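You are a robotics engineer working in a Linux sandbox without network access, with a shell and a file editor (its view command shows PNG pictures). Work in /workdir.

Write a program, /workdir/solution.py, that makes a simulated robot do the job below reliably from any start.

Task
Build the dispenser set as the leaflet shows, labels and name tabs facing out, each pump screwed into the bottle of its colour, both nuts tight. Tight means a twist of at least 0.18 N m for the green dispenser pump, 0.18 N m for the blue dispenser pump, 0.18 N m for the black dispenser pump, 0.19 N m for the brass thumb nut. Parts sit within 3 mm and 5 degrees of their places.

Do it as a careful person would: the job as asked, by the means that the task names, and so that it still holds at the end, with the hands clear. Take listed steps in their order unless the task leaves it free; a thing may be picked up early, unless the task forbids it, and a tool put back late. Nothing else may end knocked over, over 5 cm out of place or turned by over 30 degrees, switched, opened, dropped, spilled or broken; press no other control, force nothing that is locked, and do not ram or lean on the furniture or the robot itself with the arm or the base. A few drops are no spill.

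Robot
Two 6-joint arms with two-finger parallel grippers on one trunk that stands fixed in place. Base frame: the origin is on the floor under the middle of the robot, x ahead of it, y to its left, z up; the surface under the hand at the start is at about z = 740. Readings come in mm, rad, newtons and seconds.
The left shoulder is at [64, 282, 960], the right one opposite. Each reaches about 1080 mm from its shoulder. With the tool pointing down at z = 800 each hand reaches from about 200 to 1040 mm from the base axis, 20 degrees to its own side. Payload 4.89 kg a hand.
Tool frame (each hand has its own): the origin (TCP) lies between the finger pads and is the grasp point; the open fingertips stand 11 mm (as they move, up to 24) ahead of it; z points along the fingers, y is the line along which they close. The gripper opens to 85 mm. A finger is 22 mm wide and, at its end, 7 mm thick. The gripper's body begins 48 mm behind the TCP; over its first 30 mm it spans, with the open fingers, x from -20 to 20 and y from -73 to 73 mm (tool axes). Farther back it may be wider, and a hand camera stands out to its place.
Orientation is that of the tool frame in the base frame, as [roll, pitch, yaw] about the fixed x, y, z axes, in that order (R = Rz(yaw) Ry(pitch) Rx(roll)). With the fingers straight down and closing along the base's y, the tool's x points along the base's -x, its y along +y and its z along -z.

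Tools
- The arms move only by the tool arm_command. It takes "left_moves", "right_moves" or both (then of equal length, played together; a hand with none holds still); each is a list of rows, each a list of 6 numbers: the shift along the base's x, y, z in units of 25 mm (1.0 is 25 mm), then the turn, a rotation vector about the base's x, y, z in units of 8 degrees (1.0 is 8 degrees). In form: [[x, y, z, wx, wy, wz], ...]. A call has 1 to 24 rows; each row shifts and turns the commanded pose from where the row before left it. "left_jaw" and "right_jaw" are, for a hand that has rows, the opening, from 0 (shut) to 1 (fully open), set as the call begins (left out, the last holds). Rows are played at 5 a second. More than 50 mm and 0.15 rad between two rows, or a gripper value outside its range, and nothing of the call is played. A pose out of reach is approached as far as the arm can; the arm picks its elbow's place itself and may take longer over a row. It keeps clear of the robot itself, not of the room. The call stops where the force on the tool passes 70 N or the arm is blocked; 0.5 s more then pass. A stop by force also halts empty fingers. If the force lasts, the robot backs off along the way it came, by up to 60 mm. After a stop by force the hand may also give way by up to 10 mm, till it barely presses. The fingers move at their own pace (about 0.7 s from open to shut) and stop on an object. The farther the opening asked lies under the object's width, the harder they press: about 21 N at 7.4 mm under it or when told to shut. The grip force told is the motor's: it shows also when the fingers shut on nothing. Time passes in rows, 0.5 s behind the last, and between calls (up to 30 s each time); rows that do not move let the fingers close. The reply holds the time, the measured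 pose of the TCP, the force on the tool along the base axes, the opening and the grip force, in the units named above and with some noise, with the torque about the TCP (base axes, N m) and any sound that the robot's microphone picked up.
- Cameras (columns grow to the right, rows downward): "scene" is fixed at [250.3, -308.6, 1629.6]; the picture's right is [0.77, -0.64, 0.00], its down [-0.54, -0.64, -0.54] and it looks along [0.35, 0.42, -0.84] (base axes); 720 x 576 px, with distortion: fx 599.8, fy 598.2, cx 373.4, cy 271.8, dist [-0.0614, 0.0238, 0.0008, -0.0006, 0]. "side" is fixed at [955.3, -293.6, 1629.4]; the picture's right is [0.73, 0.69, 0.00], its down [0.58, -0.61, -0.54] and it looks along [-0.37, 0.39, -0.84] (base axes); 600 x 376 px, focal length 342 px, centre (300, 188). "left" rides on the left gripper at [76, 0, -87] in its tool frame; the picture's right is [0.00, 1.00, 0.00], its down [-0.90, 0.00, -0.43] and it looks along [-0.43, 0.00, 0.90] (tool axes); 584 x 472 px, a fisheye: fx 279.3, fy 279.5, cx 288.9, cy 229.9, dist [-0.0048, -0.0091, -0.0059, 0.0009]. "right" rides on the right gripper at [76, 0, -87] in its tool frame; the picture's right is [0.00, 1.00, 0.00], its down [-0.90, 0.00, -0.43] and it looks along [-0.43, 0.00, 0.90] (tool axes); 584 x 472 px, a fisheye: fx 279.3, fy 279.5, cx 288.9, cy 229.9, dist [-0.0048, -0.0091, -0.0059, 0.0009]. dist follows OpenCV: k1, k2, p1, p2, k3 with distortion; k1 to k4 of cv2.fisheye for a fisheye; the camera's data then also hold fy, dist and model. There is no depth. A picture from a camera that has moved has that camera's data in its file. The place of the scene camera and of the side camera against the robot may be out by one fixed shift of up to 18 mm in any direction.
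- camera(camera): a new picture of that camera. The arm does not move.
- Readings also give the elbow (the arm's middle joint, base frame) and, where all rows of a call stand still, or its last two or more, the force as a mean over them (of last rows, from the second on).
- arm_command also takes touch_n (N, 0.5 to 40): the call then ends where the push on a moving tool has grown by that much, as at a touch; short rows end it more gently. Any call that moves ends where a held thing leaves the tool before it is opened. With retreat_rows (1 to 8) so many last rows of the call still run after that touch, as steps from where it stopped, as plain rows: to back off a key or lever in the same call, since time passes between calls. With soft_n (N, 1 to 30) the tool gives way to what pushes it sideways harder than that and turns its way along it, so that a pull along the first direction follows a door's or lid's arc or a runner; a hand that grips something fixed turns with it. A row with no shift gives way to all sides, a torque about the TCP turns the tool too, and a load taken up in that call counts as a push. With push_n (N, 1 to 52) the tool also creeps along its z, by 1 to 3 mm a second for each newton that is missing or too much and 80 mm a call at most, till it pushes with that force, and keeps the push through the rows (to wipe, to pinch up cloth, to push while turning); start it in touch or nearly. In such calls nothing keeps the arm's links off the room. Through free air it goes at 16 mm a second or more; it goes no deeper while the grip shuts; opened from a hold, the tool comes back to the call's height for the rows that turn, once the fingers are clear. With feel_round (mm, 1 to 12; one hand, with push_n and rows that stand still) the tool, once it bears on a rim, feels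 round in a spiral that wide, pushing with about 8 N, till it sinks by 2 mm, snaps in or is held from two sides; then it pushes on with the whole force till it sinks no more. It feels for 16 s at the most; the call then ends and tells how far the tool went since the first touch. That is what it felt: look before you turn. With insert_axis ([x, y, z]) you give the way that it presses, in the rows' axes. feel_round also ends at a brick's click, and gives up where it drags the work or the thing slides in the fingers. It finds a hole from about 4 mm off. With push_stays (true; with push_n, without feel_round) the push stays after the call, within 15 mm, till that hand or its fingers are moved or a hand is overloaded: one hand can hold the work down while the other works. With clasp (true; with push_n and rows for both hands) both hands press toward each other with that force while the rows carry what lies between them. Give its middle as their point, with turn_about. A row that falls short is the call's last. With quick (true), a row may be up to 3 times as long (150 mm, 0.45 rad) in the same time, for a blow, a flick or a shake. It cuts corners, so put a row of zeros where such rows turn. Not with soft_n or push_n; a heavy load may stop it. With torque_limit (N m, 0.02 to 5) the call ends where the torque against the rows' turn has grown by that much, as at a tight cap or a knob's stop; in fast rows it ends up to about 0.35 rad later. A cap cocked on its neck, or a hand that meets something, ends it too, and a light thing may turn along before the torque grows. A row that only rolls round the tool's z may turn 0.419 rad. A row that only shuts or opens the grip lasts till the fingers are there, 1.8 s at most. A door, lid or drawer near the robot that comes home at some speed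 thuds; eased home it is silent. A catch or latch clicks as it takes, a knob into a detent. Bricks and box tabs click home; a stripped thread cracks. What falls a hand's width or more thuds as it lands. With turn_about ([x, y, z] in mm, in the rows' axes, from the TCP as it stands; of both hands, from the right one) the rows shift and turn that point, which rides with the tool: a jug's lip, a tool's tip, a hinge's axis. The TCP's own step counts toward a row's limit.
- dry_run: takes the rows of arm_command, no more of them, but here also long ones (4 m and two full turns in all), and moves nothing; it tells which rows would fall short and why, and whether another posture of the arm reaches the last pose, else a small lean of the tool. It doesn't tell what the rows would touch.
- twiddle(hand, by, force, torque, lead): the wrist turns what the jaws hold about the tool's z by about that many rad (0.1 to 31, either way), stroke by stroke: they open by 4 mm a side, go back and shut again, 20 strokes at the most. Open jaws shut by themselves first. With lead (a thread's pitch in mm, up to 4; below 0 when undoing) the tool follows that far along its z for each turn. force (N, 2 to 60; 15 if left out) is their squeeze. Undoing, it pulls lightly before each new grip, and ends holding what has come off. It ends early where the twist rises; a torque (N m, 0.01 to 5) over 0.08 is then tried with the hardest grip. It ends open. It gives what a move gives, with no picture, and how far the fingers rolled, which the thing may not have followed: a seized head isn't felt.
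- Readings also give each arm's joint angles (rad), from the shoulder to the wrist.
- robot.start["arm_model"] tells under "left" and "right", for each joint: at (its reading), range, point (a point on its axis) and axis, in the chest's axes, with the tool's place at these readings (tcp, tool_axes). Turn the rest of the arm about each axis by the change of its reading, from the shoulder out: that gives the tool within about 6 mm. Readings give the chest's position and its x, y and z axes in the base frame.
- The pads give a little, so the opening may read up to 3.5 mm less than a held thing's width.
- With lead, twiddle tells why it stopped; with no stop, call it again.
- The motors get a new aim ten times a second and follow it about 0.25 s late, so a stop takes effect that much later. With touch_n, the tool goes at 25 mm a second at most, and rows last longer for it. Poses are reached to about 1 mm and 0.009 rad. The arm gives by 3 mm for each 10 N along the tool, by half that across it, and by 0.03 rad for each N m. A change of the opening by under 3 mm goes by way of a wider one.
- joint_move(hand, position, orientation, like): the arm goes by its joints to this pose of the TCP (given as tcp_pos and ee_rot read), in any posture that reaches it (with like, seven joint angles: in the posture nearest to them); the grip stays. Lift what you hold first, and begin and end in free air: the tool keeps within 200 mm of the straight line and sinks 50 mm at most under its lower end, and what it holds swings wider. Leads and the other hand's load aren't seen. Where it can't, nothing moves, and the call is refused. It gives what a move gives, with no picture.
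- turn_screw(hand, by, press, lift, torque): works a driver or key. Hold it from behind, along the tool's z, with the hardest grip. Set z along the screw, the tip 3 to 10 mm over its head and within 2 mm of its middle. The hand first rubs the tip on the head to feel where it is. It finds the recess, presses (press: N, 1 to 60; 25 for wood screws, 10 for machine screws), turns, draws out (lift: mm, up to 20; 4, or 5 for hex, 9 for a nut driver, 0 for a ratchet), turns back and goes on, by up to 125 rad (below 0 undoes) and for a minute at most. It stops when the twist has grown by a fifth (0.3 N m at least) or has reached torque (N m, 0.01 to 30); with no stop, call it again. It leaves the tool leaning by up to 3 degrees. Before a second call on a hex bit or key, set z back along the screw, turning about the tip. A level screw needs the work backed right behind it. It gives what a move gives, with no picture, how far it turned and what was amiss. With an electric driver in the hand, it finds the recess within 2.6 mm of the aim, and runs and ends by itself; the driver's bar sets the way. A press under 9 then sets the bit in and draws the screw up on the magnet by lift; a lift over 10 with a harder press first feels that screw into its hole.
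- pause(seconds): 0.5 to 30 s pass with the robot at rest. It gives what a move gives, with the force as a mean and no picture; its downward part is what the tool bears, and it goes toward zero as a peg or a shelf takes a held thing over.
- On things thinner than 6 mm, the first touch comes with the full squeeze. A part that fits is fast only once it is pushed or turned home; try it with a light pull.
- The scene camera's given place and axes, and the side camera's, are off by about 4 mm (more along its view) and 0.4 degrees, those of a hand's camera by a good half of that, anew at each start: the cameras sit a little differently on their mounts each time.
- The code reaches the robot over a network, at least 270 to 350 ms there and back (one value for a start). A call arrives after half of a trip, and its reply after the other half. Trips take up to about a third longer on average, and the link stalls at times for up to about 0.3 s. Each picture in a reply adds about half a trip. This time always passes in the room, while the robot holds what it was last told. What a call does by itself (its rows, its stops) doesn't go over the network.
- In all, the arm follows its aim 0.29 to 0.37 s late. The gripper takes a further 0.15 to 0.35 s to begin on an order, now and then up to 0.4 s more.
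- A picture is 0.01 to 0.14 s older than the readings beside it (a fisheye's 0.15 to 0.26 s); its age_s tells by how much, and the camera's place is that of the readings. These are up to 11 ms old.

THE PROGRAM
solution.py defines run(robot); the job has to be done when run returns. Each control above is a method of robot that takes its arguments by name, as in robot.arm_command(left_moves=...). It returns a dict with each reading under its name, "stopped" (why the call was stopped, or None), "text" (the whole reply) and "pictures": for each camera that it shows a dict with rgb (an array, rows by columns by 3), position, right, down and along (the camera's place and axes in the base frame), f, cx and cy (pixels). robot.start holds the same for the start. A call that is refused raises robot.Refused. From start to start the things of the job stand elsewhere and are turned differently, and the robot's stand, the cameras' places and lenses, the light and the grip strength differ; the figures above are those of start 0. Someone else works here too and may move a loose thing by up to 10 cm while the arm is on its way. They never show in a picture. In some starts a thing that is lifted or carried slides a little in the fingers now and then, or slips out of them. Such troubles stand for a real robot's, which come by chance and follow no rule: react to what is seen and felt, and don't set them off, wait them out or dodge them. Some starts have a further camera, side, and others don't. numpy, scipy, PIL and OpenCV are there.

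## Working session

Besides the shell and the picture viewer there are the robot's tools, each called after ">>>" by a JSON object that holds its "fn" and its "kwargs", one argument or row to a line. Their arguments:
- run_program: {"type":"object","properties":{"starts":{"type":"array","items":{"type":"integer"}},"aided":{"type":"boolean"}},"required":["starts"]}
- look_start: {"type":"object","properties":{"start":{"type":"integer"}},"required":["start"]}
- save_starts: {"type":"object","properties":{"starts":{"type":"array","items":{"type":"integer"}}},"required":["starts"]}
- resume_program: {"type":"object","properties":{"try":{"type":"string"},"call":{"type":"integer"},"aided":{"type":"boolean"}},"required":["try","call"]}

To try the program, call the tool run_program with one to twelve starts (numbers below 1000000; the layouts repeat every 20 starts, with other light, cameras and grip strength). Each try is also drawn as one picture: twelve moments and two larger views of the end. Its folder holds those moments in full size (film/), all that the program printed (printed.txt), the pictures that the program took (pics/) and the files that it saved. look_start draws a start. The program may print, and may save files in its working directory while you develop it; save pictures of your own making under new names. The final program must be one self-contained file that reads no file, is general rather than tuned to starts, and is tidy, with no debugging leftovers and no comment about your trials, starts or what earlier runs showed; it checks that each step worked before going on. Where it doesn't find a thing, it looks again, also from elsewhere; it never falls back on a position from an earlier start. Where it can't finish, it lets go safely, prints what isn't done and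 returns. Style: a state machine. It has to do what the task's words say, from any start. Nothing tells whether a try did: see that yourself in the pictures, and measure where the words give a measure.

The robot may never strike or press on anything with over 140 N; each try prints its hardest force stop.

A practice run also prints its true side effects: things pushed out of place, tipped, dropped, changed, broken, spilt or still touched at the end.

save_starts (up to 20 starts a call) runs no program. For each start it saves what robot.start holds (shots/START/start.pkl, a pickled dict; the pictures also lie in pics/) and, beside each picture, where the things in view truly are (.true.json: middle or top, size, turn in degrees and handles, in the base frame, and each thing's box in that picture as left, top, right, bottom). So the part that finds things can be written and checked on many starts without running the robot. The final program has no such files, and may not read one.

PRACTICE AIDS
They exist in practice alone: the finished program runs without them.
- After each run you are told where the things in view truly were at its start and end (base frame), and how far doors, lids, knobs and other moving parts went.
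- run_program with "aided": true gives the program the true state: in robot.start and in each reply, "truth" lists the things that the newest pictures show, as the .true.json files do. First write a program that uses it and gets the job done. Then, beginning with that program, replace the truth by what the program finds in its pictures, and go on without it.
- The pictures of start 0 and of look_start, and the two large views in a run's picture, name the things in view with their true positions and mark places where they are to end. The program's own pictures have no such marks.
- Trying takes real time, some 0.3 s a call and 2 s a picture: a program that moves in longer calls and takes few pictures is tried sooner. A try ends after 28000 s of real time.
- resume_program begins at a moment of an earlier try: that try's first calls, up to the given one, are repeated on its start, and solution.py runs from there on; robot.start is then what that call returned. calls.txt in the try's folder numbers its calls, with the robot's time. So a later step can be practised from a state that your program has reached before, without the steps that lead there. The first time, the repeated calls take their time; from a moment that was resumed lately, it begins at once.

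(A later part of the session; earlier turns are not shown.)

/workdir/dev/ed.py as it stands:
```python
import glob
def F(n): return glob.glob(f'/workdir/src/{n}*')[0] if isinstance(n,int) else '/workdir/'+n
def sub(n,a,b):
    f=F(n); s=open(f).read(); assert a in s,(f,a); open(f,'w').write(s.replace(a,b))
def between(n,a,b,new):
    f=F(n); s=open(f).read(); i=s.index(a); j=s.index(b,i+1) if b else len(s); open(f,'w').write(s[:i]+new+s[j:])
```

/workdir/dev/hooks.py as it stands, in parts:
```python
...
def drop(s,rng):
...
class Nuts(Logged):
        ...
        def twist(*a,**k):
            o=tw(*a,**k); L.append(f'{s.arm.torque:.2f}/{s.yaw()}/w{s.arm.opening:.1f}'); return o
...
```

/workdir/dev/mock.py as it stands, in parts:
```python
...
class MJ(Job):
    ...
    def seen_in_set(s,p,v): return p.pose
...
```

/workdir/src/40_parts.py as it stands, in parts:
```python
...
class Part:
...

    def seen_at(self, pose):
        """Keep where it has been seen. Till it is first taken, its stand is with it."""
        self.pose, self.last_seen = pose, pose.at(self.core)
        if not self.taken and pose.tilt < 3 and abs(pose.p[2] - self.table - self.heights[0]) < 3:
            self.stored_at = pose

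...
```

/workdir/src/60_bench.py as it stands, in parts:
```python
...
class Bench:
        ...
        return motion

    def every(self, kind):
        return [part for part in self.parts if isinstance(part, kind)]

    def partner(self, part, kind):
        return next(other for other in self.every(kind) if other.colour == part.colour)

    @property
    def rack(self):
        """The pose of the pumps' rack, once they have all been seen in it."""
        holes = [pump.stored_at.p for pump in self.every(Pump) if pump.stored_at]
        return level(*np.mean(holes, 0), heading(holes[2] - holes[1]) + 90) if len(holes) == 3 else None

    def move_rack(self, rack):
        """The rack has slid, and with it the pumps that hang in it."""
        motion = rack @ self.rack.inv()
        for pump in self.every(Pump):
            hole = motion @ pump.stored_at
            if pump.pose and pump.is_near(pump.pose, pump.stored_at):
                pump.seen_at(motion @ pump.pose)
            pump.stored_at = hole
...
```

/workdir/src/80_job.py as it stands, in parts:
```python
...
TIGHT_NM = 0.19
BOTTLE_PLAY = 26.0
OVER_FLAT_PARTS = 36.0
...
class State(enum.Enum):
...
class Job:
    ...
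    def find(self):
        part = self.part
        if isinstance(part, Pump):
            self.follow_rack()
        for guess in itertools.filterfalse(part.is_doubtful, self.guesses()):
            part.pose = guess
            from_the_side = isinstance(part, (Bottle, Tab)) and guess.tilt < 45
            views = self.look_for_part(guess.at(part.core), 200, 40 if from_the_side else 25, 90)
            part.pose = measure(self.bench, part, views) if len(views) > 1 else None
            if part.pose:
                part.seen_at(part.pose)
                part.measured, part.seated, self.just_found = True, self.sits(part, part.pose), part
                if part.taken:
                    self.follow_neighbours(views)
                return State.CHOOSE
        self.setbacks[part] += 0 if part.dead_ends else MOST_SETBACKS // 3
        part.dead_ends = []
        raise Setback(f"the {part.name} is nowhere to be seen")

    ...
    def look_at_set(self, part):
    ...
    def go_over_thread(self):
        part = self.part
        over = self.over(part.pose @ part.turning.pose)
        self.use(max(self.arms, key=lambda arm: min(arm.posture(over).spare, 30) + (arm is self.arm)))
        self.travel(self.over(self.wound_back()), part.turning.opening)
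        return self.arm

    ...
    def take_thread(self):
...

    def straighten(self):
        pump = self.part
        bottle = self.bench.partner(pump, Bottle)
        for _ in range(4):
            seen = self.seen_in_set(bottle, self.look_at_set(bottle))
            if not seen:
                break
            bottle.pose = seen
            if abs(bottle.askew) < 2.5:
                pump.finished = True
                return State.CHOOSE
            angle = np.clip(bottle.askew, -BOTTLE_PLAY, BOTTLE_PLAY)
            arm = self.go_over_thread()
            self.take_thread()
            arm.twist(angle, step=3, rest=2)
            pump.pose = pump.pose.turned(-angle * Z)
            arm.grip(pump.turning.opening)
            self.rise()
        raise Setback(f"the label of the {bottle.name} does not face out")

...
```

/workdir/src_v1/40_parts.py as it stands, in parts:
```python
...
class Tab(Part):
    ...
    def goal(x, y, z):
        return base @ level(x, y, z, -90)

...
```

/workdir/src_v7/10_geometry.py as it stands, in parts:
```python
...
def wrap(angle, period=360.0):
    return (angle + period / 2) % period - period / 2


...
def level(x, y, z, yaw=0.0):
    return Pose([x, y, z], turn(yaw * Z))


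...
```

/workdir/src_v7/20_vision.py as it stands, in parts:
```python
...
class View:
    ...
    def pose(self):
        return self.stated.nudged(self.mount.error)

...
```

```bash
cd /workdir/dev && export OMP_NUM_THREADS=1 OPENBLAS_NUM_THREADS=1; cat > e4.py <<'E'
from ed import *
sub(40,'''    @property
    def askew(self):
        """By how much its label is turned from the front."""
        return wrap(self.pose.yaw - self.goal.yaw)

''','')
sub(40,'''    def seen_at(self, pose):''','''    @property
    def askew(self):
        """By how much it is turned from the way the leaflet shows it."""
        return wrap(self.pose.yaw - self.goal.yaw)

    def seen_at(self, pose):''')
sub(80,'BOTTLE_PLAY = 26.0','BOTTLE_PLAY = 26.7')
sub(80,'''        if isinstance(part, Pump):
            return State.STRAIGHTEN
''','''        if isinstance(part, Pump):
            part.pose = level(*part.pose.p, seen.yaw)
            return State.STRAIGHTEN
''')
between(80,'''    def straighten(self):''','''            arm = self.go_over_thread()
            self.take_thread()
            arm.twist(angle''','''    def straighten(self):
        """Where the nozzle has ended a little askew, it shares that with the label."""
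        pump = self.part
        bottle = self.bench.partner(pump, Bottle)
        for attempt in range(4):
            seen = self.seen_in_set(bottle, self.look_at_set(bottle))
            if not seen:
                break
            bottle.pose = seen
            if abs(bottle.askew) > 2.8:
                angle = np.clip(bottle.askew, -BOTTLE_PLAY, BOTTLE_PLAY)
            elif attempt == 0 and 3.5 < abs(pump.askew) < 9:
                angle = np.clip((pump.askew + bottle.askew) / 2, -2.2, 2.2)
            else:
                pump.finished = True
                return State.CHOOSE
''')
E
python3 e4.py; cat >> hooks.py <<'E'
class PumpDrops(Drops):
    P=(.1,.1,.1,.1,.15,.15,1,1,1,.15,.15,.15,.15)
    def take_stock(s,v):
        super().take_stock(v); s.again={p.name for p in s.bench.parts[6:9] if s.rng.random()<.4}
    def place(s):
        n=s.part.name
        if n not in s.drop and n in s.again: s.again.remove(n); s.drop.add(n)
        try: return super().place()
        finally: s.force=False
    def step(s,state):
        if state is State.CHOOSE and all(p.finished for p in s.bench.parts[:9]): return State.END
        return super().step(state)
E
cd ..; awk 'length>120' src/*.py; python3 dev/mock.py 4; dev/build dev "import hooks; logged.HOOK=hooks.PumpDrops; logged.LIMIT=2100"
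```

```text
   SLOW PLACE blue bottle 5
   SLOW PLACE locking bar 4
The dispenser set is built.
4 bot:L2 bot:L2 bot:L2 bar:R0 nut:L0 nut:R0 pum:L0 pum:L0 pum:L0 tro:L0 tab:L15 tab:L15 tab:L15 405 3212 112 54s
```

>>> {"fn": "run_program", "kwargs": {
  "starts": [900,903,905,907,909,911,912,914,917,919],
  "aided": true
}}

```text
start 900: the program ran to its end; ended at 1996 s after 751 calls; force stops 0; side effects: none; picture: runs/033_start900/film.png
truly, at the start (base frame, mm): body wash bottle middle [555.0, 344.0, 804.0], turned 147.0 degrees; green name tab middle [676.0, 257.0, 759.0], turned -114.0 degrees; conditioner bottle middle [835.0, 181.0, 804.0], turned 178.0 degrees; blue name tab middle [713.0, 241.0, 759.0], turned -114.0 degrees; lotion bottle middle [662.0, 379.0, 804.0], turned 29.0 degrees; black name tab middle [639.0, 273.0, 759.0], turned -114.0 degrees; locking bar middle [615.0, -60.0, 756.0], turned -95.0 degrees; drip trough middle [527.0, 10.0, 748.0], turned -88.0 degrees; green dispenser pump middle [794.0, -272.0, 811.0], turned -91.0 degrees; blue dispenser pump middle [654.0, -270.0, 811.0], turned -91.0 degrees; black dispenser pump middle [724.0, -271.0, 811.0], turned -91.0 degrees; brass thumb nut middle [759.0, -187.0, 747.0], turned 107.0 degrees; brass thumb nut middle [522.0, -139.0, 747.0], turned 124.0 degrees; blue dispenser pump head middle [654.0, -275.0, 896.0], slid to -0.0 (shut 0.0, open 11.0); black dispenser pump head middle [724.0, -276.0, 896.0], slid to -0.0 (shut 0.0, open 11.0); lever handle middle [744.0, 491.0, 791.0], turned -90.0 degrees
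truly, at the end (base frame, mm): body wash bottle middle [786.0, 73.0, 810.0], turned -86.0 degrees; green name tab middle [676.0, 257.0, 759.0], turned -114.0 degrees; conditioner bottle middle [784.0, -1.0, 810.0], turned -90.0 degrees; blue name tab middle [713.0, 241.0, 759.0], turned -114.0 degrees; lotion bottle middle [785.0, -73.0, 810.0], turned -92.0 degrees; black name tab middle [639.0, 273.0, 759.0], turned -114.0 degrees; locking bar middle [785.0, -1.0, 856.0], turned -90.0 degrees; drip trough middle [527.0, 10.0, 748.0], turned -88.0 degrees; green dispenser pump middle [794.0, -272.0, 811.0], turned -91.0 degrees; blue dispenser pump middle [702.0, -19.0, 778.0], turned 141.0 degrees; black dispenser pump middle [785.0, -73.0, 822.0], turned 86.0 degrees; brass thumb nut middle [785.0, 128.0, 871.0], turned -133.0 degrees; brass thumb nut middle [785.0, -128.0, 871.0], turned 121.0 degrees; grid frame middle [565.0, -655.0, 754.0], turned -90.0 degrees; card reader middle [545.0, 510.0, 747.0], turned -94.0 degrees; frame rest middle [565.0, -655.0, 746.0], turned -90.0 degrees
truly, parts that move: blue dispenser pump head slides from 0 (shut) to 11 (open) mm: -0 at the start, -0 to -0 on the way, -0 at the end; black dispenser pump head slides from 0 (shut) to 11 (open) mm: -0 at the start, -0 to -0 on the way, -0 at the end; green dispenser pump head slides from 0 (shut) to 11 (open) mm: -0 at the start, -0 to -0 on the way, -0 at the end
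#315 PLACE: DROP black pump
#476 PLACE: DROP blue pump
#534 PICK: the fingers did not close on the blue pump
#569 PICK: the fingers did not close on the blue pump
#605 PICK: the blue pump is caught on something
#640 PICK: the blue pump has slipped out
#696 PICK: the fingers did not close on the blue pump
#733 PICK: the blue pump has slipped out
WATCHDOG
Not done: blue pump, green pump, drip trough, black name tab, blue name tab, green name tab.
calls 751 real 2168 cpu 477

start 903: the program ran to its end; ended at 2148 s after 843 calls; force stops 0; side effects: none; picture: runs/033_start903/film.png
truly, at the start (base frame, mm): body wash bottle middle [613.0, 441.0, 804.0], turned -28.0 degrees; green name tab middle [575.0, 301.0, 759.0], turned -86.0 degrees; conditioner bottle middle [832.0, 434.0, 804.0], turned -37.0 degrees; blue name tab middle [614.0, 304.0, 759.0], turned -86.0 degrees; lotion bottle middle [737.0, 445.0, 804.0], turned 17.0 degrees; black name tab middle [535.0, 299.0, 759.0], turned -86.0 degrees; locking bar middle [644.0, 87.0, 756.0], turned -90.0 degrees; drip trough middle [563.0, 78.0, 748.0], turned -90.0 degrees; green dispenser pump middle [793.0, -164.0, 811.0], turned -90.0 degrees; blue dispenser pump middle [653.0, -165.0, 811.0], turned -90.0 degrees; black dispenser pump middle [723.0, -165.0, 811.0], turned -90.0 degrees; brass thumb nut middle [525.0, -171.0, 747.0], turned -2.0 degrees; brass thumb nut middle [544.0, -72.0, 747.0], turned 74.0 degrees; blue dispenser pump head middle [653.0, -171.0, 896.0], slid to -0.0 (shut 0.0, open 11.0); black dispenser pump head middle [723.0, -170.0, 896.0], slid to -0.0 (shut 0.0, open 11.0); tab block middle [575.0, 301.0, 747.0], turned -86.0 degrees
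truly, at the end (base frame, mm): body wash bottle middle [785.0, 172.0, 810.0], turned -90.0 degrees; green name tab middle [575.0, 301.0, 759.0], turned -86.0 degrees; conditioner bottle middle [786.0, 99.0, 810.0], turned -90.0 degrees; blue name tab middle [614.0, 304.0, 759.0], turned -86.0 degrees; lotion bottle middle [784.0, 27.0, 810.0], turned -90.0 degrees; black name tab middle [535.0, 299.0, 759.0], turned -86.0 degrees; locking bar middle [785.0, 100.0, 856.0], turned -90.0 degrees; drip trough middle [563.0, 78.0, 748.0], turned -90.0 degrees; green dispenser pump middle [599.0, -80.0, 754.0], turned 90.0 degrees; blue dispenser pump middle [786.0, 99.0, 822.0], turned 85.0 degrees; black dispenser pump middle [784.0, 27.0, 822.0], turned 87.0 degrees; brass thumb nut middle [785.0, -28.0, 871.0], turned -4.0 degrees; brass thumb nut middle [785.0, 228.0, 871.0], turned 106.0 degrees; card reader middle [545.0, 610.0, 747.0], turned -94.0 degrees; grid frame middle [565.0, -555.0, 754.0], turned -90.0 degrees; frame rest middle [565.0, -555.0, 746.0], turned -90.0 degrees
truly, parts that move: blue dispenser pump head slides from 0 (shut) to 11 (open) mm: -0 at the start, -0 to -0 on the way, -0 at the end; black dispenser pump head slides from 0 (shut) to 11 (open) mm: -0 at the start, -0 to -0 on the way, -0 at the end; green dispenser pump head slides from 0 (shut) to 11 (open) mm: -0 at the start, -0 to -0 on the way, -0 at the end
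#157 PLACE: DROP green bottle
#309 PLACE: DROP black pump
#429 PLACE: DROP black pump
#587 PLACE: DROP blue pump
#733 PICK: the green pump is not where it was
#781 PLACE: DROP green pump
WATCHDOG
Not done: green pump, drip trough, black name tab, blue name tab, green name tab.
calls 843 real 2110 cpu 398

start 905: the program ran to its end; ended at 2088 s after 825 calls; force stops 0; side effects: none; picture: runs/033_start905/film.png
truly, at the start (base frame, mm): body wash bottle middle [708.0, 249.0, 804.0], turned 3.0 degrees; green name tab middle [485.0, 265.0, 759.0], turned -90.0 degrees; conditioner bottle middle [744.0, 339.0, 804.0], turned -155.0 degrees; blue name tab middle [525.0, 265.0, 759.0], turned -90.0 degrees; lotion bottle middle [593.0, 291.0, 804.0], turned -109.0 degrees; black name tab middle [445.0, 265.0, 759.0], turned -90.0 degrees; locking bar middle [535.0, 43.0, 756.0], turned -92.0 degrees; drip trough middle [399.0, 103.0, 748.0], turned 87.0 degrees; green dispenser pump middle [604.0, -305.0, 811.0], turned -97.0 degrees; blue dispenser pump middle [466.0, -287.0, 811.0], turned -97.0 degrees; black dispenser pump middle [535.0, -296.0, 811.0], turned -97.0 degrees; brass thumb nut middle [440.0, -115.0, 747.0], turned 53.0 degrees; brass thumb nut middle [529.0, -136.0, 747.0], turned 116.0 degrees; black dispenser pump head middle [534.0, -301.0, 896.0], slid to -0.0 (shut 0.0, open 11.0); blue dispenser pump head middle [465.0, -292.0, 896.0], slid to -0.0 (shut 0.0, open 11.0); green dispenser pump head middle [604.0, -310.0, 896.0], slid to -0.0 (shut 0.0, open 11.0)
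truly, at the end (base frame, mm): body wash bottle middle [685.0, 123.0, 810.0], turned -89.0 degrees; green name tab middle [485.0, 265.0, 759.0], turned -90.0 degrees; conditioner bottle middle [685.0, 50.0, 810.0], turned -91.0 degrees; blue name tab middle [525.0, 265.0, 759.0], turned -90.0 degrees; lotion bottle middle [686.0, -23.0, 810.0], turned -90.0 degrees; black name tab middle [445.0, 265.0, 759.0], turned -90.0 degrees; locking bar middle [686.0, 49.0, 856.0], turned -90.0 degrees; drip trough middle [399.0, 103.0, 748.0], turned 87.0 degrees; green dispenser pump middle [685.0, 123.0, 822.0], turned 87.0 degrees; blue dispenser pump middle [685.0, 50.0, 822.0], turned 86.0 degrees; black dispenser pump middle [686.0, -23.0, 822.0], turned 86.0 degrees; brass thumb nut middle [685.0, -78.0, 871.0], turned 42.0 degrees; brass thumb nut middle [685.0, 178.0, 871.0], turned 147.0 degrees; grid frame middle [465.0, -605.0, 754.0], turned -90.0 degrees; card reader middle [445.0, 560.0, 747.0], turned -94.0 degrees; frame rest middle [465.0, -605.0, 746.0], turned -90.0 degrees
truly, parts that move: black dispenser pump head slides from 0 (shut) to 11 (open) mm: -0 at the start, -0 to -0 on the way, -0 at the end; blue dispenser pump head slides from 0 (shut) to 11 (open) mm: -0 at the start, -0 to -0 on the way, -0 at the end; green dispenser pump head slides from 0 (shut) to 11 (open) mm: -0 at the start, -0 to -0 on the way, -0 at the end
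#87 PLACE: DROP black bottle
#359 PLACE: DROP black pump
#518 PLACE: DROP blue pump
#673 PLACE: DROP green pump
WATCHDOG
Not done: green pump, drip trough, black name tab, blue name tab, green name tab.
calls 825 real 2110 cpu 405

start 907: the program ran to its end; ended at 1958 s after 764 calls; force stops 0; side effects: none; picture: runs/033_start907/film.png
truly, at the start (base frame, mm): body wash bottle middle [740.0, 246.0, 804.0], turned -8.0 degrees; green name tab middle [557.0, 123.0, 759.0], turned -95.0 degrees; conditioner bottle middle [647.0, 218.0, 804.0], turned 74.0 degrees; blue name tab middle [597.0, 120.0, 759.0], turned -95.0 degrees; lotion bottle middle [899.0, 260.0, 804.0], turned -154.0 degrees; black name tab middle [517.0, 126.0, 759.0], turned -95.0 degrees; locking bar middle [642.0, -90.0, 756.0], turned -92.0 degrees; drip trough middle [532.0, -99.0, 748.0], turned 98.0 degrees; green dispenser pump middle [838.0, -373.0, 811.0], turned -90.0 degrees; blue dispenser pump middle [698.0, -375.0, 811.0], turned -90.0 degrees; black dispenser pump middle [768.0, -374.0, 811.0], turned -90.0 degrees; brass thumb nut middle [649.0, -490.0, 747.0], turned 63.0 degrees; brass thumb nut middle [751.0, -480.0, 747.0], turned -153.0 degrees; blue dispenser pump head middle [698.0, -380.0, 896.0], slid to -0.0 (shut 0.0, open 11.0); black dispenser pump head middle [768.0, -379.0, 896.0], slid to -0.0 (shut 0.0, open 11.0); green dispenser pump head middle [838.0, -379.0, 896.0], slid to -0.0 (shut 0.0, open 11.0)
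truly, at the end (base frame, mm): body wash bottle middle [785.0, -28.0, 810.0], turned -91.0 degrees; green name tab middle [557.0, 123.0, 759.0], turned -95.0 degrees; conditioner bottle middle [785.0, -100.0, 810.0], turned -90.0 degrees; blue name tab middle [597.0, 120.0, 759.0], turned -95.0 degrees; lotion bottle middle [785.0, -171.0, 810.0], turned -90.0 degrees; black name tab middle [517.0, 126.0, 759.0], turned -95.0 degrees; locking bar middle [785.0, -100.0, 856.0], turned -90.0 degrees; drip trough middle [531.0, -99.0, 748.0], turned 98.0 degrees; green dispenser pump middle [785.0, -28.0, 822.0], turned 84.0 degrees; blue dispenser pump middle [785.0, -100.0, 822.0], turned 86.0 degrees; black dispenser pump middle [785.0, -171.0, 822.0], turned 85.0 degrees; brass thumb nut middle [785.0, -228.0, 871.0], turned 82.0 degrees; brass thumb nut middle [785.0, 28.0, 871.0], turned -115.0 degrees; lock cover middle [560.0, 710.0, 754.0], turned -89.0 degrees; switch module middle [590.0, -580.0, 757.0], turned -87.0 degrees; grid frame middle [565.0, -755.0, 754.0], turned -90.0 degrees
truly, parts that move: blue dispenser pump head slides from 0 (shut) to 11 (open) mm: -0 at the start, -0 to -0 on the way, -0 at the end; black dispenser pump head slides from 0 (shut) to 11 (open) mm: -0 at the start, -0 to -0 on the way, -0 at the end; green dispenser pump head slides from 0 (shut) to 11 (open) mm: -0 at the start, -0 to -0 on the way, -0 at the end
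#313 PLACE: DROP black pump
#465 PLACE: DROP blue pump
#586 PLACE: DROP green pump
Not done: drip trough, black name tab, blue name tab, green name tab.
calls 764 real 1977 cpu 350

start 909: the program ran to its end; ended at 886 s after 348 calls; force stops 1, the hardest at 480 N; side effects: pressed on the robot itself with the arm or base; picture: runs/033_start909/film.png
truly, at the start (base frame, mm): body wash bottle middle [661.0, 370.0, 804.0], turned -1.0 degrees; green name tab middle [395.0, 252.0, 759.0], turned -95.0 degrees; conditioner bottle middle [534.0, 359.0, 804.0], turned -172.0 degrees; blue name tab middle [435.0, 248.0, 759.0], turned -95.0 degrees; lotion bottle middle [622.0, 275.0, 804.0], turned 107.0 degrees; black name tab middle [355.0, 256.0, 759.0], turned -95.0 degrees; locking bar middle [465.0, 44.0, 756.0], turned -88.0 degrees; drip trough middle [360.0, 40.0, 748.0], turned -88.0 degrees; green dispenser pump middle [619.0, -228.0, 811.0], turned -87.0 degrees; blue dispenser pump middle [479.0, -236.0, 811.0], turned -87.0 degrees; black dispenser pump middle [549.0, -232.0, 811.0], turned -87.0 degrees; brass thumb nut middle [566.0, -132.0, 747.0], turned 177.0 degrees; brass thumb nut middle [463.0, -147.0, 747.0], turned 78.0 degrees; black dispenser pump head middle [549.0, -237.0, 896.0], slid to -0.0 (shut 0.0, open 11.0); blue dispenser pump head middle [480.0, -241.0, 896.0], slid to -0.0 (shut 0.0, open 11.0); green dispenser pump head middle [619.0, -234.0, 896.0], slid to -0.0 (shut 0.0, open 11.0)
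truly, at the end (base frame, mm): body wash bottle middle [634.0, 122.0, 810.0], turned -90.0 degrees; green name tab middle [395.0, 252.0, 759.0], turned -95.0 degrees; conditioner bottle middle [635.0, 50.0, 810.0], turned -90.0 degrees; blue name tab middle [435.0, 248.0, 759.0], turned -95.0 degrees; lotion bottle middle [635.0, -21.0, 810.0], turned -88.0 degrees; black name tab middle [355.0, 256.0, 759.0], turned -95.0 degrees; locking bar middle [635.0, 49.0, 856.0], turned -90.0 degrees; drip trough middle [360.0, 40.0, 748.0], turned -88.0 degrees; green dispenser pump middle [619.0, -228.0, 811.0], turned -87.0 degrees; blue dispenser pump middle [479.0, -236.0, 811.0], turned -87.0 degrees; black dispenser pump middle [549.0, -232.0, 811.0], turned -87.0 degrees; brass thumb nut middle [391.0, -130.0, 752.0], turned 89.0 degrees; brass thumb nut middle [463.0, -147.0, 747.0], turned 78.0 degrees; blue dispenser pump head middle [480.0, -241.0, 896.0], slid to -0.0 (shut 0.0, open 11.0); pump rack middle [549.0, -232.0, 798.0], turned -87.0 degrees; black dispenser pump head middle [549.0, -237.0, 896.0], slid to -0.0 (shut 0.0, open 11.0)
truly, parts that move: black dispenser pump head slides from 0 (shut) to 11 (open) mm: -0 at the start, -0 to -0 on the way, -0 at the end; blue dispenser pump head slides from 0 (shut) to 11 (open) mm: -0 at the start, -0 to -0 on the way, -0 at the end; green dispenser pump head slides from 0 (shut) to 11 (open) mm: -0 at the start, -0 to -0 on the way, -0 at the end
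#232 PLACE: DROP left nut
#292 PICK: the left hand has no clear way
#311 PICK: the left arm was short of its aim
#313 RECOVER: the left hand has no clear way
#315 RECOVER: the left hand has no clear way
#317 RECOVER: the left hand has no clear way
#319 RECOVER: the left hand has no clear way
#321 RECOVER: the left hand has no clear way
#323 RECOVER: the left hand has no clear way
#325 RECOVER: the left hand has no clear way
#327 RECOVER: the left hand has no clear way
#329 RECOVER: the left hand has no clear way
#331 RECOVER: the left hand has no clear way
#333 RECOVER: the left hand has no clear way
#335 RECOVER: the left hand has no clear way
#337 RECOVER: the left hand has no clear way
#339 RECOVER: the left hand has no clear way
#341 RECOVER: the left hand has no clear way
#343 RECOVER: the left hand has no clear way
#345 RECOVER: the left hand has no clear way
#347 RECOVER: the left hand has no clear way
END: the left hand has no clear way
Not done: left nut, right nut, black pump, blue pump, green pump, drip trough, black name tab, blue name tab, green name tab.
calls 348 real 928 cpu 174

start 911: the program ran to its end; ended at 2126 s after 843 calls; force stops 0; side effects: none; picture: runs/033_start911/film.png
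truly, at the start (base frame, mm): body wash bottle middle [537.0, 282.0, 804.0], turned -114.0 degrees; green name tab middle [393.0, 186.0, 759.0], turned -81.0 degrees; conditioner bottle middle [740.0, 316.0, 804.0], turned -67.0 degrees; blue name tab middle [432.0, 192.0, 759.0], turned -81.0 degrees; lotion bottle middle [572.0, 201.0, 804.0], turned 176.0 degrees; black name tab middle [353.0, 180.0, 759.0], turned -81.0 degrees; locking bar middle [485.0, -42.0, 756.0], turned -90.0 degrees; drip trough middle [409.0, -9.0, 748.0], turned -94.0 degrees; green dispenser pump middle [661.0, -296.0, 811.0], turned -93.0 degrees; blue dispenser pump middle [521.0, -290.0, 811.0], turned -93.0 degrees; black dispenser pump middle [591.0, -293.0, 811.0], turned -93.0 degrees; brass thumb nut middle [423.0, -218.0, 747.0], turned 37.0 degrees; brass thumb nut middle [366.0, -186.0, 747.0], turned -159.0 degrees; blue dispenser pump head middle [521.0, -295.0, 896.0], slid to -0.0 (shut 0.0, open 11.0); black dispenser pump head middle [591.0, -298.0, 896.0], slid to -0.0 (shut 0.0, open 11.0); green dispenser pump head middle [661.0, -301.0, 896.0], slid to -0.0 (shut 0.0, open 11.0)
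truly, at the end (base frame, mm): body wash bottle middle [635.0, 72.0, 810.0], turned -90.0 degrees; green name tab middle [393.0, 186.0, 759.0], turned -81.0 degrees; conditioner bottle middle [634.0, -1.0, 810.0], turned -90.0 degrees; blue name tab middle [432.0, 192.0, 759.0], turned -81.0 degrees; lotion bottle middle [635.0, -72.0, 810.0], turned -90.0 degrees; black name tab middle [353.0, 180.0, 759.0], turned -81.0 degrees; locking bar middle [635.0, -1.0, 856.0], turned -90.0 degrees; drip trough middle [412.0, -6.0, 748.0], turned -94.0 degrees; green dispenser pump middle [660.0, -297.0, 811.0], turned -92.0 degrees; blue dispenser pump middle [520.0, -291.0, 811.0], turned -93.0 degrees; black dispenser pump middle [646.0, -256.0, 759.0], turned -39.0 degrees; brass thumb nut middle [635.0, 128.0, 871.0], turned 162.0 degrees; brass thumb nut middle [635.0, -128.0, 871.0], turned -12.0 degrees; grid frame middle [415.0, -655.0, 754.0], turned -90.0 degrees; clutch motor middle [460.0, 585.0, 750.0], turned -84.0 degrees; frame rest middle [415.0, -655.0, 746.0], turned -90.0 degrees
truly, parts that move: blue dispenser pump head slides from 0 (shut) to 11 (open) mm: -0 at the start, -0 to -0 on the way, -0 at the end; black dispenser pump head slides from 0 (shut) to 11 (open) mm: -0 at the start, -0 to -0 on the way, -0 at the end; green dispenser pump head slides from 0 (shut) to 11 (open) mm: -0 at the start, -0 to -0 on the way, -0 at the end
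#247 PLACE: DROP left nut
#312 PICK: the fingers met something over the left nut
#406 PICK: the right nut is not where it was
#522 PLACE: DROP right nut
#641 PLACE: DROP black pump
#737 PLACE: DROP black pump
#840 PICK: the fingers did not close on the black pump
WATCHDOG
Not done: black pump, blue pump, green pump, drip trough, black name tab, blue name tab, green name tab.
calls 843 real 2133 cpu 447

start 912: the program ran to its end; ended at 2155 s after 818 calls; force stops 0; side effects: none; picture: runs/033_start912/film.png
truly, at the start (base frame, mm): body wash bottle middle [812.0, 179.0, 804.0], turned 113.0 degrees; green name tab middle [656.0, 161.0, 759.0], turned -97.0 degrees; conditioner bottle middle [828.0, 265.0, 804.0], turned -172.0 degrees; blue name tab middle [696.0, 157.0, 759.0], turned -97.0 degrees; lotion bottle middle [600.0, 289.0, 804.0], turned -99.0 degrees; black name tab middle [616.0, 166.0, 759.0], turned -97.0 degrees; locking bar middle [659.0, -116.0, 756.0], turned -88.0 degrees; drip trough middle [566.0, -36.0, 748.0], turned -95.0 degrees; green dispenser pump middle [842.0, -329.0, 811.0], turned -91.0 degrees; blue dispenser pump middle [702.0, -326.0, 811.0], turned -91.0 degrees; black dispenser pump middle [772.0, -328.0, 811.0], turned -91.0 degrees; brass thumb nut middle [569.0, -193.0, 747.0], turned 52.0 degrees; brass thumb nut middle [755.0, -242.0, 747.0], turned -161.0 degrees; blue dispenser pump head middle [702.0, -332.0, 896.0], slid to -0.0 (shut 0.0, open 11.0); tab block middle [656.0, 161.0, 747.0], turned -97.0 degrees; lever handle middle [794.0, 441.0, 791.0], turned -90.0 degrees
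truly, at the end (base frame, mm): body wash bottle middle [835.0, 21.0, 810.0], turned -90.0 degrees; green name tab middle [656.0, 161.0, 759.0], turned -97.0 degrees; conditioner bottle middle [664.0, 71.0, 804.0], turned 180.0 degrees; blue name tab middle [696.0, 157.0, 759.0], turned -97.0 degrees; lotion bottle middle [835.0, -121.0, 810.0], turned -90.0 degrees; black name tab middle [616.0, 166.0, 759.0], turned -97.0 degrees; locking bar middle [835.0, -50.0, 856.0], turned -90.0 degrees; drip trough middle [566.0, -36.0, 748.0], turned -95.0 degrees; green dispenser pump middle [589.0, -290.0, 754.0], turned -176.0 degrees; blue dispenser pump middle [702.0, -326.0, 811.0], turned -91.0 degrees; black dispenser pump middle [805.0, -308.0, 759.0], turned -82.0 degrees; brass thumb nut middle [835.0, -178.0, 871.0], turned 48.0 degrees; brass thumb nut middle [835.0, 78.0, 871.0], turned -81.0 degrees; grid frame middle [615.0, -705.0, 754.0], turned -90.0 degrees; card reader middle [595.0, 460.0, 747.0], turned -94.0 degrees; switch module middle [640.0, -530.0, 757.0], turned -87.0 degrees
truly, parts that move: blue dispenser pump head slides from 0 (shut) to 11 (open) mm: -0 at the start, -0 to -0 on the way, -0 at the end; black dispenser pump head slides from 0 (shut) to 11 (open) mm: -0 at the start, -0 to -0 on the way, -0 at the end; green dispenser pump head slides from 0 (shut) to 11 (open) mm: -0 at the start, -0 to -0 on the way, -0 at the end
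#125 PLACE: DROP blue bottle
#188 PICK: the blue bottle is not where it was
#204 PICK: the blue bottle is not where it was
#221 PICK: the blue bottle is not where it was
#234 DRAG: no hand can take the blue bottle
#286 PICK: the blue bottle is not where it was
#303 PICK: the blue bottle is not where it was
SKIP blue bottle
#430 PLACE: DROP black pump
#564 PLACE: DROP black pump
#608 DRAG: no hand can take the black pump
#631 DRAG: no hand can take the black pump
#717 FIND: the black pump is nowhere to be seen
SKIP black pump
#733 PLACE: DROP green pump
WATCHDOG
Not done: green pump, drip trough, black name tab, blue name tab, green name tab.
calls 818 real 2145 cpu 423

start 914: the program ran to its end; ended at 2060 s after 797 calls; force stops 0; side effects: none; picture: runs/033_start914/film.png
truly, at the start (base frame, mm): body wash bottle middle [723.0, 188.0, 804.0], turned -1.0 degrees; green name tab middle [464.0, 79.0, 759.0], turned -94.0 degrees; conditioner bottle middle [606.0, 221.0, 804.0], turned 111.0 degrees; blue name tab middle [504.0, 77.0, 759.0], turned -94.0 degrees; lotion bottle middle [681.0, 96.0, 804.0], turned -2.0 degrees; black name tab middle [424.0, 82.0, 759.0], turned -94.0 degrees; locking bar middle [473.0, -151.0, 756.0], turned -91.0 degrees; drip trough middle [371.0, -102.0, 748.0], turned -99.0 degrees; green dispenser pump middle [661.0, -380.0, 811.0], turned -90.0 degrees; blue dispenser pump middle [521.0, -379.0, 811.0], turned -90.0 degrees; black dispenser pump middle [591.0, -379.0, 811.0], turned -90.0 degrees; brass thumb nut middle [348.0, -433.0, 747.0], turned 93.0 degrees; brass thumb nut middle [526.0, -507.0, 747.0], turned -162.0 degrees; blue dispenser pump head middle [521.0, -384.0, 896.0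], slid to -0.0 (shut 0.0, open 11.0); black dispenser pump head middle [591.0, -385.0, 896.0], slid to -0.0 (shut 0.0, open 11.0); green dispenser pump head middle [661.0, -385.0, 896.0], slid to -0.0 (shut 0.0, open 11.0)
truly, at the end (base frame, mm): body wash bottle middle [635.0, -28.0, 810.0], turned -90.0 degrees; green name tab middle [464.0, 79.0, 759.0], turned -94.0 degrees; conditioner bottle middle [636.0, -99.0, 810.0], turned -90.0 degrees; blue name tab middle [504.0, 77.0, 759.0], turned -94.0 degrees; lotion bottle middle [635.0, -171.0, 810.0], turned -90.0 degrees; black name tab middle [424.0, 82.0, 759.0], turned -94.0 degrees; locking bar middle [635.0, -100.0, 856.0], turned -90.0 degrees; drip trough middle [371.0, -102.0, 748.0], turned -99.0 degrees; green dispenser pump middle [635.0, -28.0, 822.0], turned 86.0 degrees; blue dispenser pump middle [636.0, -99.0, 822.0], turned 86.0 degrees; black dispenser pump middle [635.0, -171.0, 822.0], turned 87.0 degrees; brass thumb nut middle [635.0, 28.0, 871.0], turned 138.0 degrees; brass thumb nut middle [635.0, -228.0, 871.0], turned -120.0 degrees; switch module middle [440.0, -580.0, 757.0], turned -87.0 degrees; lock cover middle [410.0, 710.0, 754.0], turned -89.0 degrees; thumb turn middle [505.0, 590.0, 754.0], turned -82.0 degrees
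truly, parts that move: blue dispenser pump head slides from 0 (shut) to 11 (open) mm: -0 at the start, -0 to -0 on the way, -0 at the end; black dispenser pump head slides from 0 (shut) to 11 (open) mm: -0 at the start, -0 to -0 on the way, -0 at the end; green dispenser pump head slides from 0 (shut) to 11 (open) mm: -0 at the start, -0 to -0 on the way, -0 at the end
#189 PLACE: DROP locking bar
#338 PLACE: DROP black pump
#471 PLACE: DROP black pump
#619 PLACE: DROP blue pump
#693 PLACE: DROP green pump
Not done: drip trough, black name tab, blue name tab, green name tab.
calls 797 real 2085 cpu 386

start 917: the program ran to its end; ended at 1975 s after 769 calls; force stops 0; side effects: none; picture: runs/033_start917/film.png
truly, at the start (base frame, mm): body wash bottle middle [551.0, 364.0, 804.0], turned 71.0 degrees; green name tab middle [675.0, 305.0, 759.0], turned -103.0 degrees; conditioner bottle middle [833.0, 333.0, 804.0], turned 49.0 degrees; blue name tab middle [714.0, 296.0, 759.0], turned -103.0 degrees; lotion bottle middle [733.0, 437.0, 804.0], turned 160.0 degrees; black name tab middle [636.0, 314.0, 759.0], turned -103.0 degrees; locking bar middle [627.0, 66.0, 756.0], turned -85.0 degrees; drip trough middle [531.0, 61.0, 748.0], turned -80.0 degrees; green dispenser pump middle [772.0, -231.0, 811.0], turned -89.0 degrees; blue dispenser pump middle [633.0, -233.0, 811.0], turned -89.0 degrees; black dispenser pump middle [702.0, -232.0, 811.0], turned -89.0 degrees; brass thumb nut middle [633.0, -330.0, 747.0], turned 33.0 degrees; brass thumb nut middle [627.0, -141.0, 747.0], turned -63.0 degrees; blue dispenser pump head middle [633.0, -239.0, 896.0], slid to -0.0 (shut 0.0, open 11.0); black dispenser pump head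 middle [703.0, -238.0, 896.0], slid to -0.0 (shut 0.0, open 11.0); green dispenser pump head middle [773.0, -236.0, 896.0], slid to -0.0 (shut 0.0, open 11.0)
truly, at the end (base frame, mm): body wash bottle middle [784.0, 121.0, 810.0], turned -89.0 degrees; green name tab middle [675.0, 305.0, 759.0], turned -103.0 degrees; conditioner bottle middle [785.0, 49.0, 810.0], turned -91.0 degrees; blue name tab middle [714.0, 296.0, 759.0], turned -103.0 degrees; lotion bottle middle [784.0, -23.0, 810.0], turned -89.0 degrees; black name tab middle [636.0, 314.0, 759.0], turned -103.0 degrees; locking bar middle [784.0, 49.0, 856.0], turned -90.0 degrees; drip trough middle [531.0, 61.0, 748.0], turned -80.0 degrees; green dispenser pump middle [784.0, 121.0, 822.0], turned 87.0 degrees; blue dispenser pump middle [785.0, 49.0, 822.0], turned 86.0 degrees; black dispenser pump middle [784.0, -23.0, 822.0], turned 86.0 degrees; brass thumb nut middle [784.0, -78.0, 871.0], turned 87.0 degrees; brass thumb nut middle [785.0, 178.0, 871.0], turned -32.0 degrees; card reader middle [545.0, 560.0, 747.0], turned -94.0 degrees; grid frame middle [565.0, -605.0, 754.0], turned -90.0 degrees; frame rest middle [565.0, -605.0, 746.0], turned -90.0 degrees
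truly, parts that move: blue dispenser pump head slides from 0 (shut) to 11 (open) mm: -0 at the start, -0 to -0 on the way, -0 at the end; black dispenser pump head slides from 0 (shut) to 11 (open) mm: -0 at the start, -0 to -0 on the way, -0 at the end; green dispenser pump head slides from 0 (shut) to 11 (open) mm: -0 at the start, -0 to -0 on the way, -0 at the end
#76 PICK: the black bottle is not where it was
#293 PLACE: DROP black pump
#404 PLACE: DROP blue pump
#534 PICK: the left arm was stopped in row 10 (left hand): the held thing left the tool
#615 PLACE: DROP green pump
Not done: drip trough, black name tab, blue name tab, green name tab.
calls 769 real 1987 cpu 363

start 919: the program ran to its end; ended at 2093 s after 819 calls; force stops 0; side effects: none; picture: runs/033_start919/film.png
truly, at the start (base frame, mm): body wash bottle middle [774.0, 163.0, 804.0], turned 118.0 degrees; green name tab middle [531.0, 173.0, 759.0], turned -80.0 degrees; conditioner bottle middle [674.0, 261.0, 804.0], turned 33.0 degrees; blue name tab middle [571.0, 180.0, 759.0], turned -80.0 degrees; lotion bottle middle [816.0, 235.0, 804.0], turned 96.0 degrees; black name tab middle [492.0, 166.0, 759.0], turned -80.0 degrees; locking bar middle [564.0, -58.0, 756.0], turned -101.0 degrees; drip trough middle [477.0, -46.0, 748.0], turned 89.0 degrees; green dispenser pump middle [779.0, -329.0, 811.0], turned -88.0 degrees; blue dispenser pump middle [640.0, -334.0, 811.0], turned -88.0 degrees; black dispenser pump middle [710.0, -332.0, 811.0], turned -88.0 degrees; brass thumb nut middle [482.0, -330.0, 747.0], turned 49.0 degrees; brass thumb nut middle [518.0, -246.0, 747.0], turned 9.0 degrees; blue dispenser pump head middle [640.0, -340.0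, 896.0], slid to -0.0 (shut 0.0, open 11.0); black dispenser pump head middle [710.0, -337.0, 896.0], slid to -0.0 (shut 0.0, open 11.0); green dispenser pump head middle [780.0, -335.0, 896.0], slid to -0.0 (shut 0.0, open 11.0)
truly, at the end (base frame, mm): body wash bottle middle [735.0, 23.0, 810.0], turned -91.0 degrees; green name tab middle [531.0, 173.0, 759.0], turned -80.0 degrees; conditioner bottle middle [736.0, -49.0, 810.0], turned -89.0 degrees; blue name tab middle [571.0, 180.0, 759.0], turned -80.0 degrees; lotion bottle middle [735.0, -121.0, 810.0], turned -91.0 degrees; black name tab middle [492.0, 166.0, 759.0], turned -80.0 degrees; locking bar middle [735.0, -50.0, 856.0], turned -90.0 degrees; drip trough middle [477.0, -46.0, 748.0], turned 89.0 degrees; green dispenser pump middle [779.0, -330.0, 811.0], turned -89.0 degrees; blue dispenser pump middle [644.0, -46.0, 779.0], turned 120.0 degrees; black dispenser pump middle [710.0, -331.0, 811.0], turned -142.0 degrees; brass thumb nut middle [735.0, -178.0, 871.0], turned 79.0 degrees; brass thumb nut middle [735.0, 78.0, 871.0], turned 35.0 degrees; grid frame middle [515.0, -705.0, 754.0], turned -90.0 degrees; switch module middle [540.0, -530.0, 757.0], turned -87.0 degrees; frame rest middle [515.0, -705.0, 746.0], turned -90.0 degrees
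truly, parts that move: blue dispenser pump head slides from 0 (shut) to 11 (open) mm: -0 at the start, -0 to -0 on the way, -0 at the end; black dispenser pump head slides from 0 (shut) to 11 (open) mm: -0 at the start, -0 to -0 on the way, -0 at the end; green dispenser pump head slides from 0 (shut) to 11 (open) mm: -0 at the start, -0 to -0 on the way, -0 at the end
#265 PLACE: the right arm was stopped in row 1 (right hand): the held thing left the tool
#331 PLACE: DROP black pump
#471 PLACE: DROP black pump
#567 PLACE: the right arm was stopped in row 11 (right hand): the held thing left the tool
#630 SET_DOWN: the black pump has swung in the fingers
SKIP black pump
#712 PLACE: DROP blue pump
#766 PICK: the fingers did not close on the blue pump
#803 PICK: the blue pump has slipped out
WATCHDOG
Not done: blue pump, green pump, drip trough, black name tab, blue name tab, green name tab.
calls 819 real 2164 cpu 434
```

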